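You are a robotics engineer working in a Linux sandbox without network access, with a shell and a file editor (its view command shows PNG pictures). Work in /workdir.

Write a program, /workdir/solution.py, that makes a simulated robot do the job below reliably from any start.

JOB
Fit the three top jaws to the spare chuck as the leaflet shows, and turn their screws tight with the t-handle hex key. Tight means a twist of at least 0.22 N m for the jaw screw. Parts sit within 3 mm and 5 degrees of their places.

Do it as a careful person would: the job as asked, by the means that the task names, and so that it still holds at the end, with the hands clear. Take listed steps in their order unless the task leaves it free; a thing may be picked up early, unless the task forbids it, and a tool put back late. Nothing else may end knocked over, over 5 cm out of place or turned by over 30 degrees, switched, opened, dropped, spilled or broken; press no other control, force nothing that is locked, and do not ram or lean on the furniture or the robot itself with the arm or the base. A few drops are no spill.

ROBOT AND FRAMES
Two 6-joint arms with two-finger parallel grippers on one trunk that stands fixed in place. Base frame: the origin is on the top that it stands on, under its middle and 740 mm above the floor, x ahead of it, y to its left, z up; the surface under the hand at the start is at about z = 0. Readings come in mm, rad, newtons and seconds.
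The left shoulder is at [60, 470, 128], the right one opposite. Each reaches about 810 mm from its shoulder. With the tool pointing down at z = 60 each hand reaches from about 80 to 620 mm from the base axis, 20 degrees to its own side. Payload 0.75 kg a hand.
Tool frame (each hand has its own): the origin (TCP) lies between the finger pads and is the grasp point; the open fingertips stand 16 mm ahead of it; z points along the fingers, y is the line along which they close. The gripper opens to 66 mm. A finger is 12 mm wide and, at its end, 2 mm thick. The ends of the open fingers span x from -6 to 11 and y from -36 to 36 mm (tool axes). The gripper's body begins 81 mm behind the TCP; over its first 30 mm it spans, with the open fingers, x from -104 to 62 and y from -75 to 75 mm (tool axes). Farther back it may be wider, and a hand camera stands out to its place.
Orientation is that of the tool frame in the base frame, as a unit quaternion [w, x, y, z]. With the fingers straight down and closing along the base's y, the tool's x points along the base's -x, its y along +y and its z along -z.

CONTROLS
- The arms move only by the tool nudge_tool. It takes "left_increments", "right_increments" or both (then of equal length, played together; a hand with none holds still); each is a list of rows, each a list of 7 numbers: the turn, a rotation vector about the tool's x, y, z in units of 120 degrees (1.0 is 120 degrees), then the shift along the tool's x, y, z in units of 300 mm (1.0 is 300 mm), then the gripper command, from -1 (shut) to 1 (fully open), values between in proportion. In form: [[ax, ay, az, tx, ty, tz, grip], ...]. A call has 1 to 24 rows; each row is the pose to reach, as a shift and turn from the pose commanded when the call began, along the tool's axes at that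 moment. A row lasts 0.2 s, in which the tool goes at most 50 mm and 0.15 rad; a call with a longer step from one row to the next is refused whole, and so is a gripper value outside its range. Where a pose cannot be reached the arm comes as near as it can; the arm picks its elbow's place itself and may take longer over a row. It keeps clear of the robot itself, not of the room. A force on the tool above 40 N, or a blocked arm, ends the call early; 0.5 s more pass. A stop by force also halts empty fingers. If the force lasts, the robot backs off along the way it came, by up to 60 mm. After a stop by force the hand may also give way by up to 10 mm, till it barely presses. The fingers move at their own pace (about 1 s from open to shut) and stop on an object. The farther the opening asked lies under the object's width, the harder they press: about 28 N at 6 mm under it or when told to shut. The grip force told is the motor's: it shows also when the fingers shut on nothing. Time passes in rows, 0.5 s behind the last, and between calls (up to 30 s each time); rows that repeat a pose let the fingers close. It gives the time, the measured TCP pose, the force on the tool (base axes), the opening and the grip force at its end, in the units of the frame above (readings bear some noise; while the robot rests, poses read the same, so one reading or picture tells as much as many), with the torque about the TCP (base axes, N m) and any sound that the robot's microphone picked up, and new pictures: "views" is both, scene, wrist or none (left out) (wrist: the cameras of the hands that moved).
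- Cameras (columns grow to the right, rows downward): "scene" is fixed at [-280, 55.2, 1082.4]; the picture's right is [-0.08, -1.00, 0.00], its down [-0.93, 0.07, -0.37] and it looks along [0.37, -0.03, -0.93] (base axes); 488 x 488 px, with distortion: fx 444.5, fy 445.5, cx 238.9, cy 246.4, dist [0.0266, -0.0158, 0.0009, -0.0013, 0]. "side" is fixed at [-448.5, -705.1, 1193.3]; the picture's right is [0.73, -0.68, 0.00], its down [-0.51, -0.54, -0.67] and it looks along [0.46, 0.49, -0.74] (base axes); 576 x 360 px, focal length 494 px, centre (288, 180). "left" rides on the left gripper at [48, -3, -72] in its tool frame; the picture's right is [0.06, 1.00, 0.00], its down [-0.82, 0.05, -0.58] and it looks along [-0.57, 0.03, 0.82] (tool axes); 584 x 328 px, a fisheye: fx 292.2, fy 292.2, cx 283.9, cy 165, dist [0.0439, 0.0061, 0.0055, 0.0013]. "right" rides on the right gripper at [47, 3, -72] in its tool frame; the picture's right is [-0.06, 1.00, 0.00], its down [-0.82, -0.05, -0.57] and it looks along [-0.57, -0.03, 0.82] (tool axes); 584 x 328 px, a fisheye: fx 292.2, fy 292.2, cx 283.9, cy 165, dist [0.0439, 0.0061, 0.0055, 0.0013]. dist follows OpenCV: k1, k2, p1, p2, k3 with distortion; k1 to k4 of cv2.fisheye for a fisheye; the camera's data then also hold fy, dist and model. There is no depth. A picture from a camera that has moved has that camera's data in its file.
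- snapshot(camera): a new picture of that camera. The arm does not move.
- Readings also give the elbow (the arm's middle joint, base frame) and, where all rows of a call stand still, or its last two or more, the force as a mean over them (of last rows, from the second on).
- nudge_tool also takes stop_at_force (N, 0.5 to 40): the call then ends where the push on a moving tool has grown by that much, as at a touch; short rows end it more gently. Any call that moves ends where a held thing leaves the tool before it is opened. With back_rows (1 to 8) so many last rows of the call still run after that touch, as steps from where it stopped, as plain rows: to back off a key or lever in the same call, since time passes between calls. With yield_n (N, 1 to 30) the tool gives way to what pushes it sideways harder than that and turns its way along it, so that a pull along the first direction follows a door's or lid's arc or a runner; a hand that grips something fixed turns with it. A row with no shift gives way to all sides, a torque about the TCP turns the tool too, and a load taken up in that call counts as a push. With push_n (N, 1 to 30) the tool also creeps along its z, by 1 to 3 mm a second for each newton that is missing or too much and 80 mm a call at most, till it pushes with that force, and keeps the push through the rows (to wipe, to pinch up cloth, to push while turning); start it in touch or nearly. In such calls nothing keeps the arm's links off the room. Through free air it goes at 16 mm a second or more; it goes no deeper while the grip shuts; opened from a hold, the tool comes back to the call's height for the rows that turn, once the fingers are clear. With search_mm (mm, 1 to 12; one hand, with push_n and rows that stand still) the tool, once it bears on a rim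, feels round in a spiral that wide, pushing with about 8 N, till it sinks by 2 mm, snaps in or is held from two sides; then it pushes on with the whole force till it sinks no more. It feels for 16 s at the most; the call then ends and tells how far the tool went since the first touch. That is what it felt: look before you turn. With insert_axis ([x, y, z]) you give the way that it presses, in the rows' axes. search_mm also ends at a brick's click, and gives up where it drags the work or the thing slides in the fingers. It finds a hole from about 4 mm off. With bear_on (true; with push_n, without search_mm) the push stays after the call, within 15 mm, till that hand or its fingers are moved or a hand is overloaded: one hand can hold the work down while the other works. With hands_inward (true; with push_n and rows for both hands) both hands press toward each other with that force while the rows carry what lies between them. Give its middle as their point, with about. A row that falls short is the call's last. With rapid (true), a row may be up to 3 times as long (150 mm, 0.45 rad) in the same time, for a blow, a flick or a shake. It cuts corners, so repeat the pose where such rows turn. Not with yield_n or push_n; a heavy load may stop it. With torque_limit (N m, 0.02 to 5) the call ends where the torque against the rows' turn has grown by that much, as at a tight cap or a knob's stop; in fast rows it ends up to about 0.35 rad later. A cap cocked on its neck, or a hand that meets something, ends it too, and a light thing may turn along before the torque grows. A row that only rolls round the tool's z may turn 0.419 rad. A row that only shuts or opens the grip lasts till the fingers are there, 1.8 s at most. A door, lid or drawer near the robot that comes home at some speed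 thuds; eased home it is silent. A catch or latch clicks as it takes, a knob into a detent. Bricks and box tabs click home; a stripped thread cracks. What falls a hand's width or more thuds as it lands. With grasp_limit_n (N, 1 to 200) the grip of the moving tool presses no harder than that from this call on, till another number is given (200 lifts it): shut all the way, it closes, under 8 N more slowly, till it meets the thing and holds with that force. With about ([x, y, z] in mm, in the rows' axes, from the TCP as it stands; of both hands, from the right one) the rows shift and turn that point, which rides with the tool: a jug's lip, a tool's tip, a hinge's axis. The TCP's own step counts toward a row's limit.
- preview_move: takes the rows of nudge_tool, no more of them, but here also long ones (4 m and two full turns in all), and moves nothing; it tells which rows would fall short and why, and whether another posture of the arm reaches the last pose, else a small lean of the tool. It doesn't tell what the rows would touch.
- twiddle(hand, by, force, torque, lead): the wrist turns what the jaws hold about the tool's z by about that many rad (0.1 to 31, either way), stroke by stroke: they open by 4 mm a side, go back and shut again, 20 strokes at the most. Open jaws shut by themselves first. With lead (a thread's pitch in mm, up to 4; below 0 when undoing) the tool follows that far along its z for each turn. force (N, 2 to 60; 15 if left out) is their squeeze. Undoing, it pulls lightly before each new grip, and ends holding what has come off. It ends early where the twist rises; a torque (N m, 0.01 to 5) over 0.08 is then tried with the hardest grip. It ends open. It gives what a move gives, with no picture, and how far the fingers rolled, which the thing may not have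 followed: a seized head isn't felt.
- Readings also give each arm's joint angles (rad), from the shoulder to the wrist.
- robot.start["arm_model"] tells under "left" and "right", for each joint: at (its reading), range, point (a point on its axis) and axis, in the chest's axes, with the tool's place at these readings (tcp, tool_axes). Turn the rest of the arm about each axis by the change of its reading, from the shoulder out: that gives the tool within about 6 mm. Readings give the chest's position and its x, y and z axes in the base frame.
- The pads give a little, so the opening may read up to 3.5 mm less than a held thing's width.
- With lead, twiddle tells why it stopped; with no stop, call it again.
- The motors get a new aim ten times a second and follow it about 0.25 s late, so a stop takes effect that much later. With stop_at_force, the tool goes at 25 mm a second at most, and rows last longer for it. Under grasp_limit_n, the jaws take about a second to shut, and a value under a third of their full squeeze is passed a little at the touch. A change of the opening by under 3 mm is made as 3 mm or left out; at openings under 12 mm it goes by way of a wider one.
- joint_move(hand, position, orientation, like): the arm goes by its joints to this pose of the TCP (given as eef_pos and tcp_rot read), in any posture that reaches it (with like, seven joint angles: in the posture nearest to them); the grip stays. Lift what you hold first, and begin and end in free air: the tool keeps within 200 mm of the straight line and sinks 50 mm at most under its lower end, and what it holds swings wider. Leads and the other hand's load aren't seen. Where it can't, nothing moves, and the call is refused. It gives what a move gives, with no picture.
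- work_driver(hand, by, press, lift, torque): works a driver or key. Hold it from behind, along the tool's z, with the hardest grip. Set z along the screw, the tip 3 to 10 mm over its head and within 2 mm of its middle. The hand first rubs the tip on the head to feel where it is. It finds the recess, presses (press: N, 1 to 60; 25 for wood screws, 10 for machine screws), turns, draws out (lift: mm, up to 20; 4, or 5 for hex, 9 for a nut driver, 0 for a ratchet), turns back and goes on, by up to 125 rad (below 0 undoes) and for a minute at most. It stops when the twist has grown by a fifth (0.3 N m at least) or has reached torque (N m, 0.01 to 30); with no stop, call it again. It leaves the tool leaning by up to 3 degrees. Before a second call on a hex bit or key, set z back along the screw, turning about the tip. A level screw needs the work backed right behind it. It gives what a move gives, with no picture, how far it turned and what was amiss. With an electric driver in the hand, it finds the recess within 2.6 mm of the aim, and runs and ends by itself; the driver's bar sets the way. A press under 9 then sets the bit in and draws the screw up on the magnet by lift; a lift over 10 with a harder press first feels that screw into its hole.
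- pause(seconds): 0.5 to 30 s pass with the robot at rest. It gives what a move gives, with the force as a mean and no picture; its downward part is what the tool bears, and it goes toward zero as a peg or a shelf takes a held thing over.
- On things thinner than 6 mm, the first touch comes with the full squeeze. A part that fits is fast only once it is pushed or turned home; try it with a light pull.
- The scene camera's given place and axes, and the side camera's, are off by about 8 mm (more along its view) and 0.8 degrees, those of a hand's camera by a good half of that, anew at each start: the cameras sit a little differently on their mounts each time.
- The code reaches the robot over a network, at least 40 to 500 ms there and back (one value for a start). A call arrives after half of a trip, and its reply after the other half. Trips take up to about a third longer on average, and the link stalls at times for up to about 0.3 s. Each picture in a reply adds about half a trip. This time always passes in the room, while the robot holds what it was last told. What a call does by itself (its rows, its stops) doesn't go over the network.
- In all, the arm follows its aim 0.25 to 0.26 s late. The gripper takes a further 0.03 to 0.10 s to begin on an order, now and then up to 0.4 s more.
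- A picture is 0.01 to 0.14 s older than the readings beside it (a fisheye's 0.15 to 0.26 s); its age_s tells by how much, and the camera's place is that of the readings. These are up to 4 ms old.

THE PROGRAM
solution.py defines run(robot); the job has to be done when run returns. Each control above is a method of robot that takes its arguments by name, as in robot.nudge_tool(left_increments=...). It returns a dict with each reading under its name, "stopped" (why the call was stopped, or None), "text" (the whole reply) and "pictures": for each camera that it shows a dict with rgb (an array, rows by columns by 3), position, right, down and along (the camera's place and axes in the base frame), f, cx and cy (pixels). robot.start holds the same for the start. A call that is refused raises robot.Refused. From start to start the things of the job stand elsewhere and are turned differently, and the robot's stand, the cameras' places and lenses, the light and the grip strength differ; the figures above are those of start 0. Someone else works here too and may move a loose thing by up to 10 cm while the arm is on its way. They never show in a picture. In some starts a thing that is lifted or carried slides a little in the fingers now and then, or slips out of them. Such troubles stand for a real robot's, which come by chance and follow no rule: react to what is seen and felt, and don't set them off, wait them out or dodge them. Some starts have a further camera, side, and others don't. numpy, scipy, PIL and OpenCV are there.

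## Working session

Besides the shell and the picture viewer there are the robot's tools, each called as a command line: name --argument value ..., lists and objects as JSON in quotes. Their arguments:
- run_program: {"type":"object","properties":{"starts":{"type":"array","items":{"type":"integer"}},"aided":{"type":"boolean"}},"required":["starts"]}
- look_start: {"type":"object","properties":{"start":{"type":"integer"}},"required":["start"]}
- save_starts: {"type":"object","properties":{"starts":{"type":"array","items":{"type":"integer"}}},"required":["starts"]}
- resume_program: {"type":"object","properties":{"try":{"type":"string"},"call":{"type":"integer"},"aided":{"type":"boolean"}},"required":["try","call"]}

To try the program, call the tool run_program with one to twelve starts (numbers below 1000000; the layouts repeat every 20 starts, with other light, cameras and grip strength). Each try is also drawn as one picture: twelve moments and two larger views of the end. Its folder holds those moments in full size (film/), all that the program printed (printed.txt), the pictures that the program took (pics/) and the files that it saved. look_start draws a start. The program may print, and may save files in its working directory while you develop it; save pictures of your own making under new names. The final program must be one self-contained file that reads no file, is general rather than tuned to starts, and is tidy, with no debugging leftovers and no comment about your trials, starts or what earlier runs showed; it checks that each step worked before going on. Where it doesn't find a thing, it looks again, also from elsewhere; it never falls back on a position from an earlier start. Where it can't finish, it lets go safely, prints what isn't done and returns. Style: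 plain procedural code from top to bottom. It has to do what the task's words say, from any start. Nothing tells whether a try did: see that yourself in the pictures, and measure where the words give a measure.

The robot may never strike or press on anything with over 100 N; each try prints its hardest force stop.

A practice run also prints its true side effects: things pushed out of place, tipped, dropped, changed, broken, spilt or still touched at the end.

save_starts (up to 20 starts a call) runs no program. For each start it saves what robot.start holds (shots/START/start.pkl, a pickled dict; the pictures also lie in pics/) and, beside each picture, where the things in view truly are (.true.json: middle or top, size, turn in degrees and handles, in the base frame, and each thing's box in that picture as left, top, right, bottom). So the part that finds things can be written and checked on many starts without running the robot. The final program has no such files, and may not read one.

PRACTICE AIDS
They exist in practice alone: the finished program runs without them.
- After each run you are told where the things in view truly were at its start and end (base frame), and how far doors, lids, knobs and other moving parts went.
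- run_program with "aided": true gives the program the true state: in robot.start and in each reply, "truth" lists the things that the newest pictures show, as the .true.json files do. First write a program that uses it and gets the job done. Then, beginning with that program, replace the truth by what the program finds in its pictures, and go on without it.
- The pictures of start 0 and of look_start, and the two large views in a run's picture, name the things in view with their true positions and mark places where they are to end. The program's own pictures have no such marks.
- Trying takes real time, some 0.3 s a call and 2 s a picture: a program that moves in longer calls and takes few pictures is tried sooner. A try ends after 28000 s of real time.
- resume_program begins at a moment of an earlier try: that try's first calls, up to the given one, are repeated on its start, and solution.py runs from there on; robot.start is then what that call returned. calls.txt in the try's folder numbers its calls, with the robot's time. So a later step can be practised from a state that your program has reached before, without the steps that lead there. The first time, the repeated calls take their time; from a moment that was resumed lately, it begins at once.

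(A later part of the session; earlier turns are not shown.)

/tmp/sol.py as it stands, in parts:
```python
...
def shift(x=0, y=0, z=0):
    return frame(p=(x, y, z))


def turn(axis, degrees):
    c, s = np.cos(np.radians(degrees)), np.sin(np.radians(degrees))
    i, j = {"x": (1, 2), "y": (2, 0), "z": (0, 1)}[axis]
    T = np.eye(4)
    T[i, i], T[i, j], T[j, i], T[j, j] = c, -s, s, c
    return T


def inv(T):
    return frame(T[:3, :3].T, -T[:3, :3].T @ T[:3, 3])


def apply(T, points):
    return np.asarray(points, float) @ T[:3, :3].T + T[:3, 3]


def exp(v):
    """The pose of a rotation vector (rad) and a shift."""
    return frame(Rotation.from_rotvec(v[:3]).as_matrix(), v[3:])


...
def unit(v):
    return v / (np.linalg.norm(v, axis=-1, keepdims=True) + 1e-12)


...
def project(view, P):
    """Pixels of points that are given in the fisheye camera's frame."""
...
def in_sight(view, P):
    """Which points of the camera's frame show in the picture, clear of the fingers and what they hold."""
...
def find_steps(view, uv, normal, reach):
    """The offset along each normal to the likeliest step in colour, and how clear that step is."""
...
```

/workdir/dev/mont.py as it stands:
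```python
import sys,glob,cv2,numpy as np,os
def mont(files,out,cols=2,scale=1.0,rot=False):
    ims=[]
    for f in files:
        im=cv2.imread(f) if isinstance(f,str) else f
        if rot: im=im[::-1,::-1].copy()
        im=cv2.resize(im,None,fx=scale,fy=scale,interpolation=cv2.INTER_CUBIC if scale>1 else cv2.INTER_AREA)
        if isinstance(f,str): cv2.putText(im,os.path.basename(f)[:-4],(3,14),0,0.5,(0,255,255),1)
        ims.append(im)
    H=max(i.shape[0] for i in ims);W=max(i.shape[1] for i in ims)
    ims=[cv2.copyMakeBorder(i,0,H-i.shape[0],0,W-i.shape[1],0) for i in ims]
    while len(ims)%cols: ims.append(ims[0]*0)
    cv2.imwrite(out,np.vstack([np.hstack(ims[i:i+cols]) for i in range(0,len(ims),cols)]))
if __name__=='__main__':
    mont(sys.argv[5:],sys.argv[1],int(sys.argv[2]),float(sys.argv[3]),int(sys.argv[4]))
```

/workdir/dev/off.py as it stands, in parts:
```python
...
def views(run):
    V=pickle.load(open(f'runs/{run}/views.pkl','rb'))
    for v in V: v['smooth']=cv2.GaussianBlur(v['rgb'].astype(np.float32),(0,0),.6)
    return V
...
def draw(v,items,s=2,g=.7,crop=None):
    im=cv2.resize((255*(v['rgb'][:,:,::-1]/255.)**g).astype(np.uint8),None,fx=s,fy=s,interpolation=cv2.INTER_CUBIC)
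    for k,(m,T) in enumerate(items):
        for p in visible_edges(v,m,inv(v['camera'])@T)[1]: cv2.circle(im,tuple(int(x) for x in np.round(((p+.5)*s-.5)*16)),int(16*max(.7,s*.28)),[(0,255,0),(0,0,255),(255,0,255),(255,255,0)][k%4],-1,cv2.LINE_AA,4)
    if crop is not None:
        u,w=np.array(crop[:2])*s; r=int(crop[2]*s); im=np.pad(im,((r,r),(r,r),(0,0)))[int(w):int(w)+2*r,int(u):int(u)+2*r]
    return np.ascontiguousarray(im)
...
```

View /workdir/v/a.png

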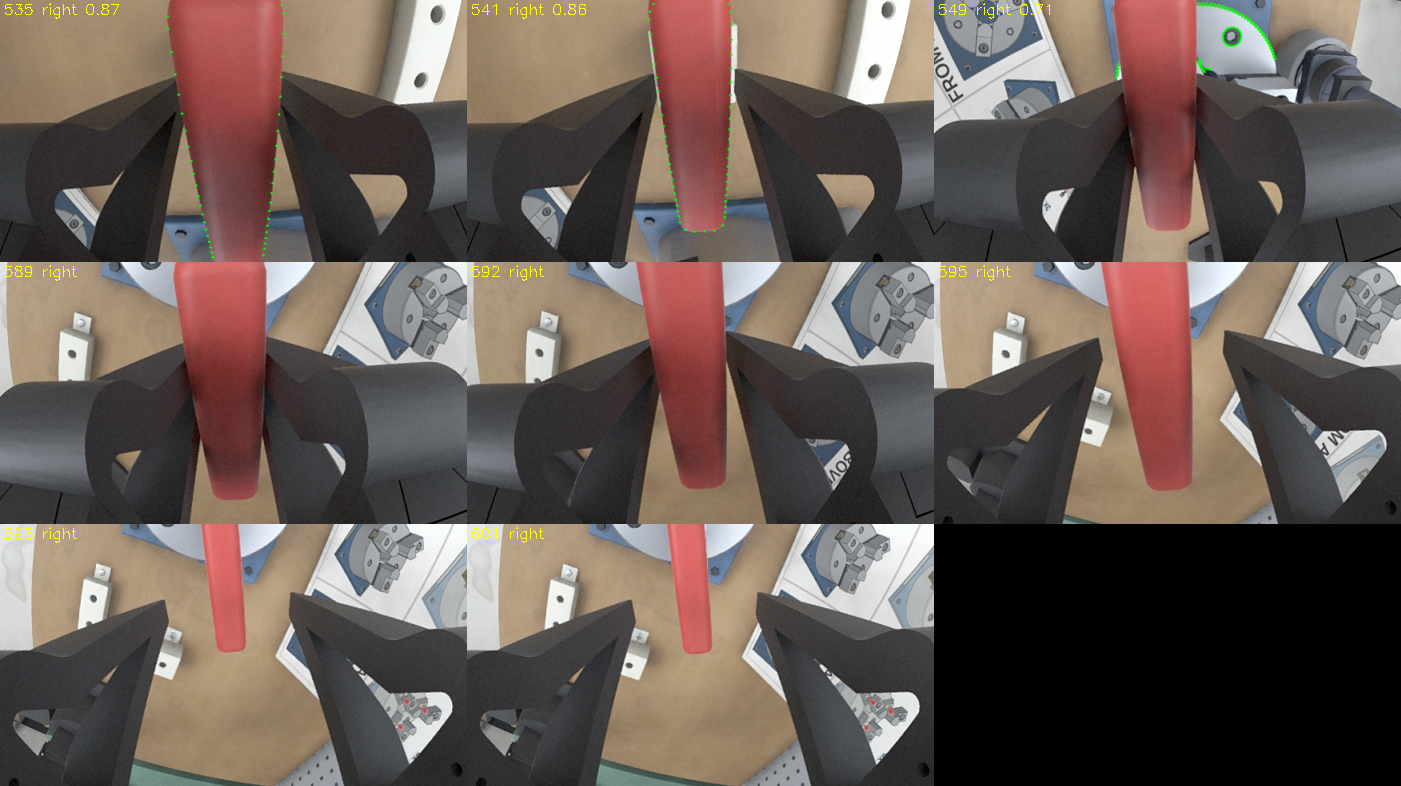

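```bash
cd /workdir && cat > dev/m4.py <<'E'
exec(open('dev/off.py').read())
V=[v for v in views('021_start8') if v['n']<=528]
print([v['n'] for v in V])
def cloud(half,side,height,f,fe):
    ball = unit(np.array([(x, y, z) for x in range(-3, 4) for y in range(-3, 4) for z in range(-3, 4) if x or y or z], float))
    corners = np.array([(x, y, z) for x in (-1, 1) for y in (-1, 1) for z in (-1, 1)])
    F=np.array([fe,f,f]); core=np.array([half,side,height])-F
    return np.vstack([c*core+F*ball[(ball*c>=0).all(1)] for c in corners])
T0=shift(180.2,-249.1,99.5)@turn('z',-89.3)
def poly(v,x):
    c=apply(inv(v['camera'])@T0@exp(np.r_[x[:3]*.01,x[3:6]]),cloud(*x[6:11]))
    k=ConvexHull(c[:,:2]/c[:,2:]).vertices; L=c[np.r_[k,k[0]]]
    pts=np.vstack([np.linspace(a,b,int(np.linalg.norm(a-b)/3)+2)[:-1] for a,b in zip(L,L[1:])]); return project(v,np.vstack([pts,pts[:1]])),pts
def dist(p,L):
    a,b=L[:-1],L[1:]; d=b-a; t=np.clip(((p[:,None]-a)*d).sum(2)/((d*d).sum(1)+1e-12),0,1); e=p[:,None]-a-t[...,None]*d
    k=(e*e).sum(2).argmin(1); r=np.arange(len(p)); n=unit(d[k])@[[0,1],[-1,0]]; return (e[r,k]*n).sum(1)
x=np.array([0,0,0,0,0,0,42,9,9,4,4.])
for reach in (7,5,4,3,2,2):
    obs=[]
    for v in V:
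        L,pts=poly(v,x); s=np.r_[0,np.cumsum(np.linalg.norm(np.diff(L,axis=0),axis=1))]; at=np.arange(0,s[-1],4.)
        uv=np.column_stack([np.interp(at,s,L[:,k]) for k in (0,1)]); k=np.searchsorted(s,at,'right')-1; nr=unit(L[k+1]-L[k])@[[0,1],[-1,0]]
        ok=in_sight(v,pts[k]*1.0)&(uv[:,1]>4); uv,nr=uv[ok],nr[ok]
        off,cl=find_steps(v,uv,nr,reach); obs.append((uv+off[:,None]*nr)[cl>.3])
    r=least_squares(lambda x:np.r_[np.concatenate([dist(p,poly(v,x)[0]) for v,p in zip(V,obs)]),x[:2]*2],x,loss='soft_l1',f_scale=.5,diff_step=None,x_scale=1.,method='trf',jac='3-point',max_nfev=15); x=r.x
    print(x,np.median(np.abs(r.fun)))
ims=[]
for v,p in list(zip(V,obs))[:6]:
    im=draw(v,[],s=2); L=poly(v,x)[0]; cv2.polylines(im,[np.round(((L+.5)*2-.5)*16).astype(np.int32)],True,(0,255,0),1,cv2.LINE_AA,4); ims.append(im[:560,350:800])
mont(ims,'v/a.png',3)
E
python3 dev/m4.py
```

```text
[485, 490, 493, 498, 508, 513, 518, 523, 528]
[ 0.01 -0.05 -0.19 -0.4   0.32  0.15 41.73  8.82 10.7   5.16  5.34] 0.2808269631423948
[ 0.06 -0.05 -0.17 -0.41  0.32  0.21 41.71  8.8  10.7   5.05  5.71] 0.27077773002030936
[ 0.04 -0.37 -0.13 -0.39  0.32  0.26 41.68  8.78 10.8   5.05  5.68] 0.23798949846307127
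[ 0.05 -0.23 -0.09 -0.37  0.34  0.23 41.67  8.78 10.81  5.08  5.65] 0.20679551216050607
[ 0.13 -0.39 -0.14 -0.38  0.35  0.22 41.66  8.77 10.89  5.05  5.7 ] 0.19388810518171024
[ 0.12 -0.42 -0.15 -0.38  0.36  0.21 41.67  8.77 10.9   5.1   5.65] 0.2021049892110548
```

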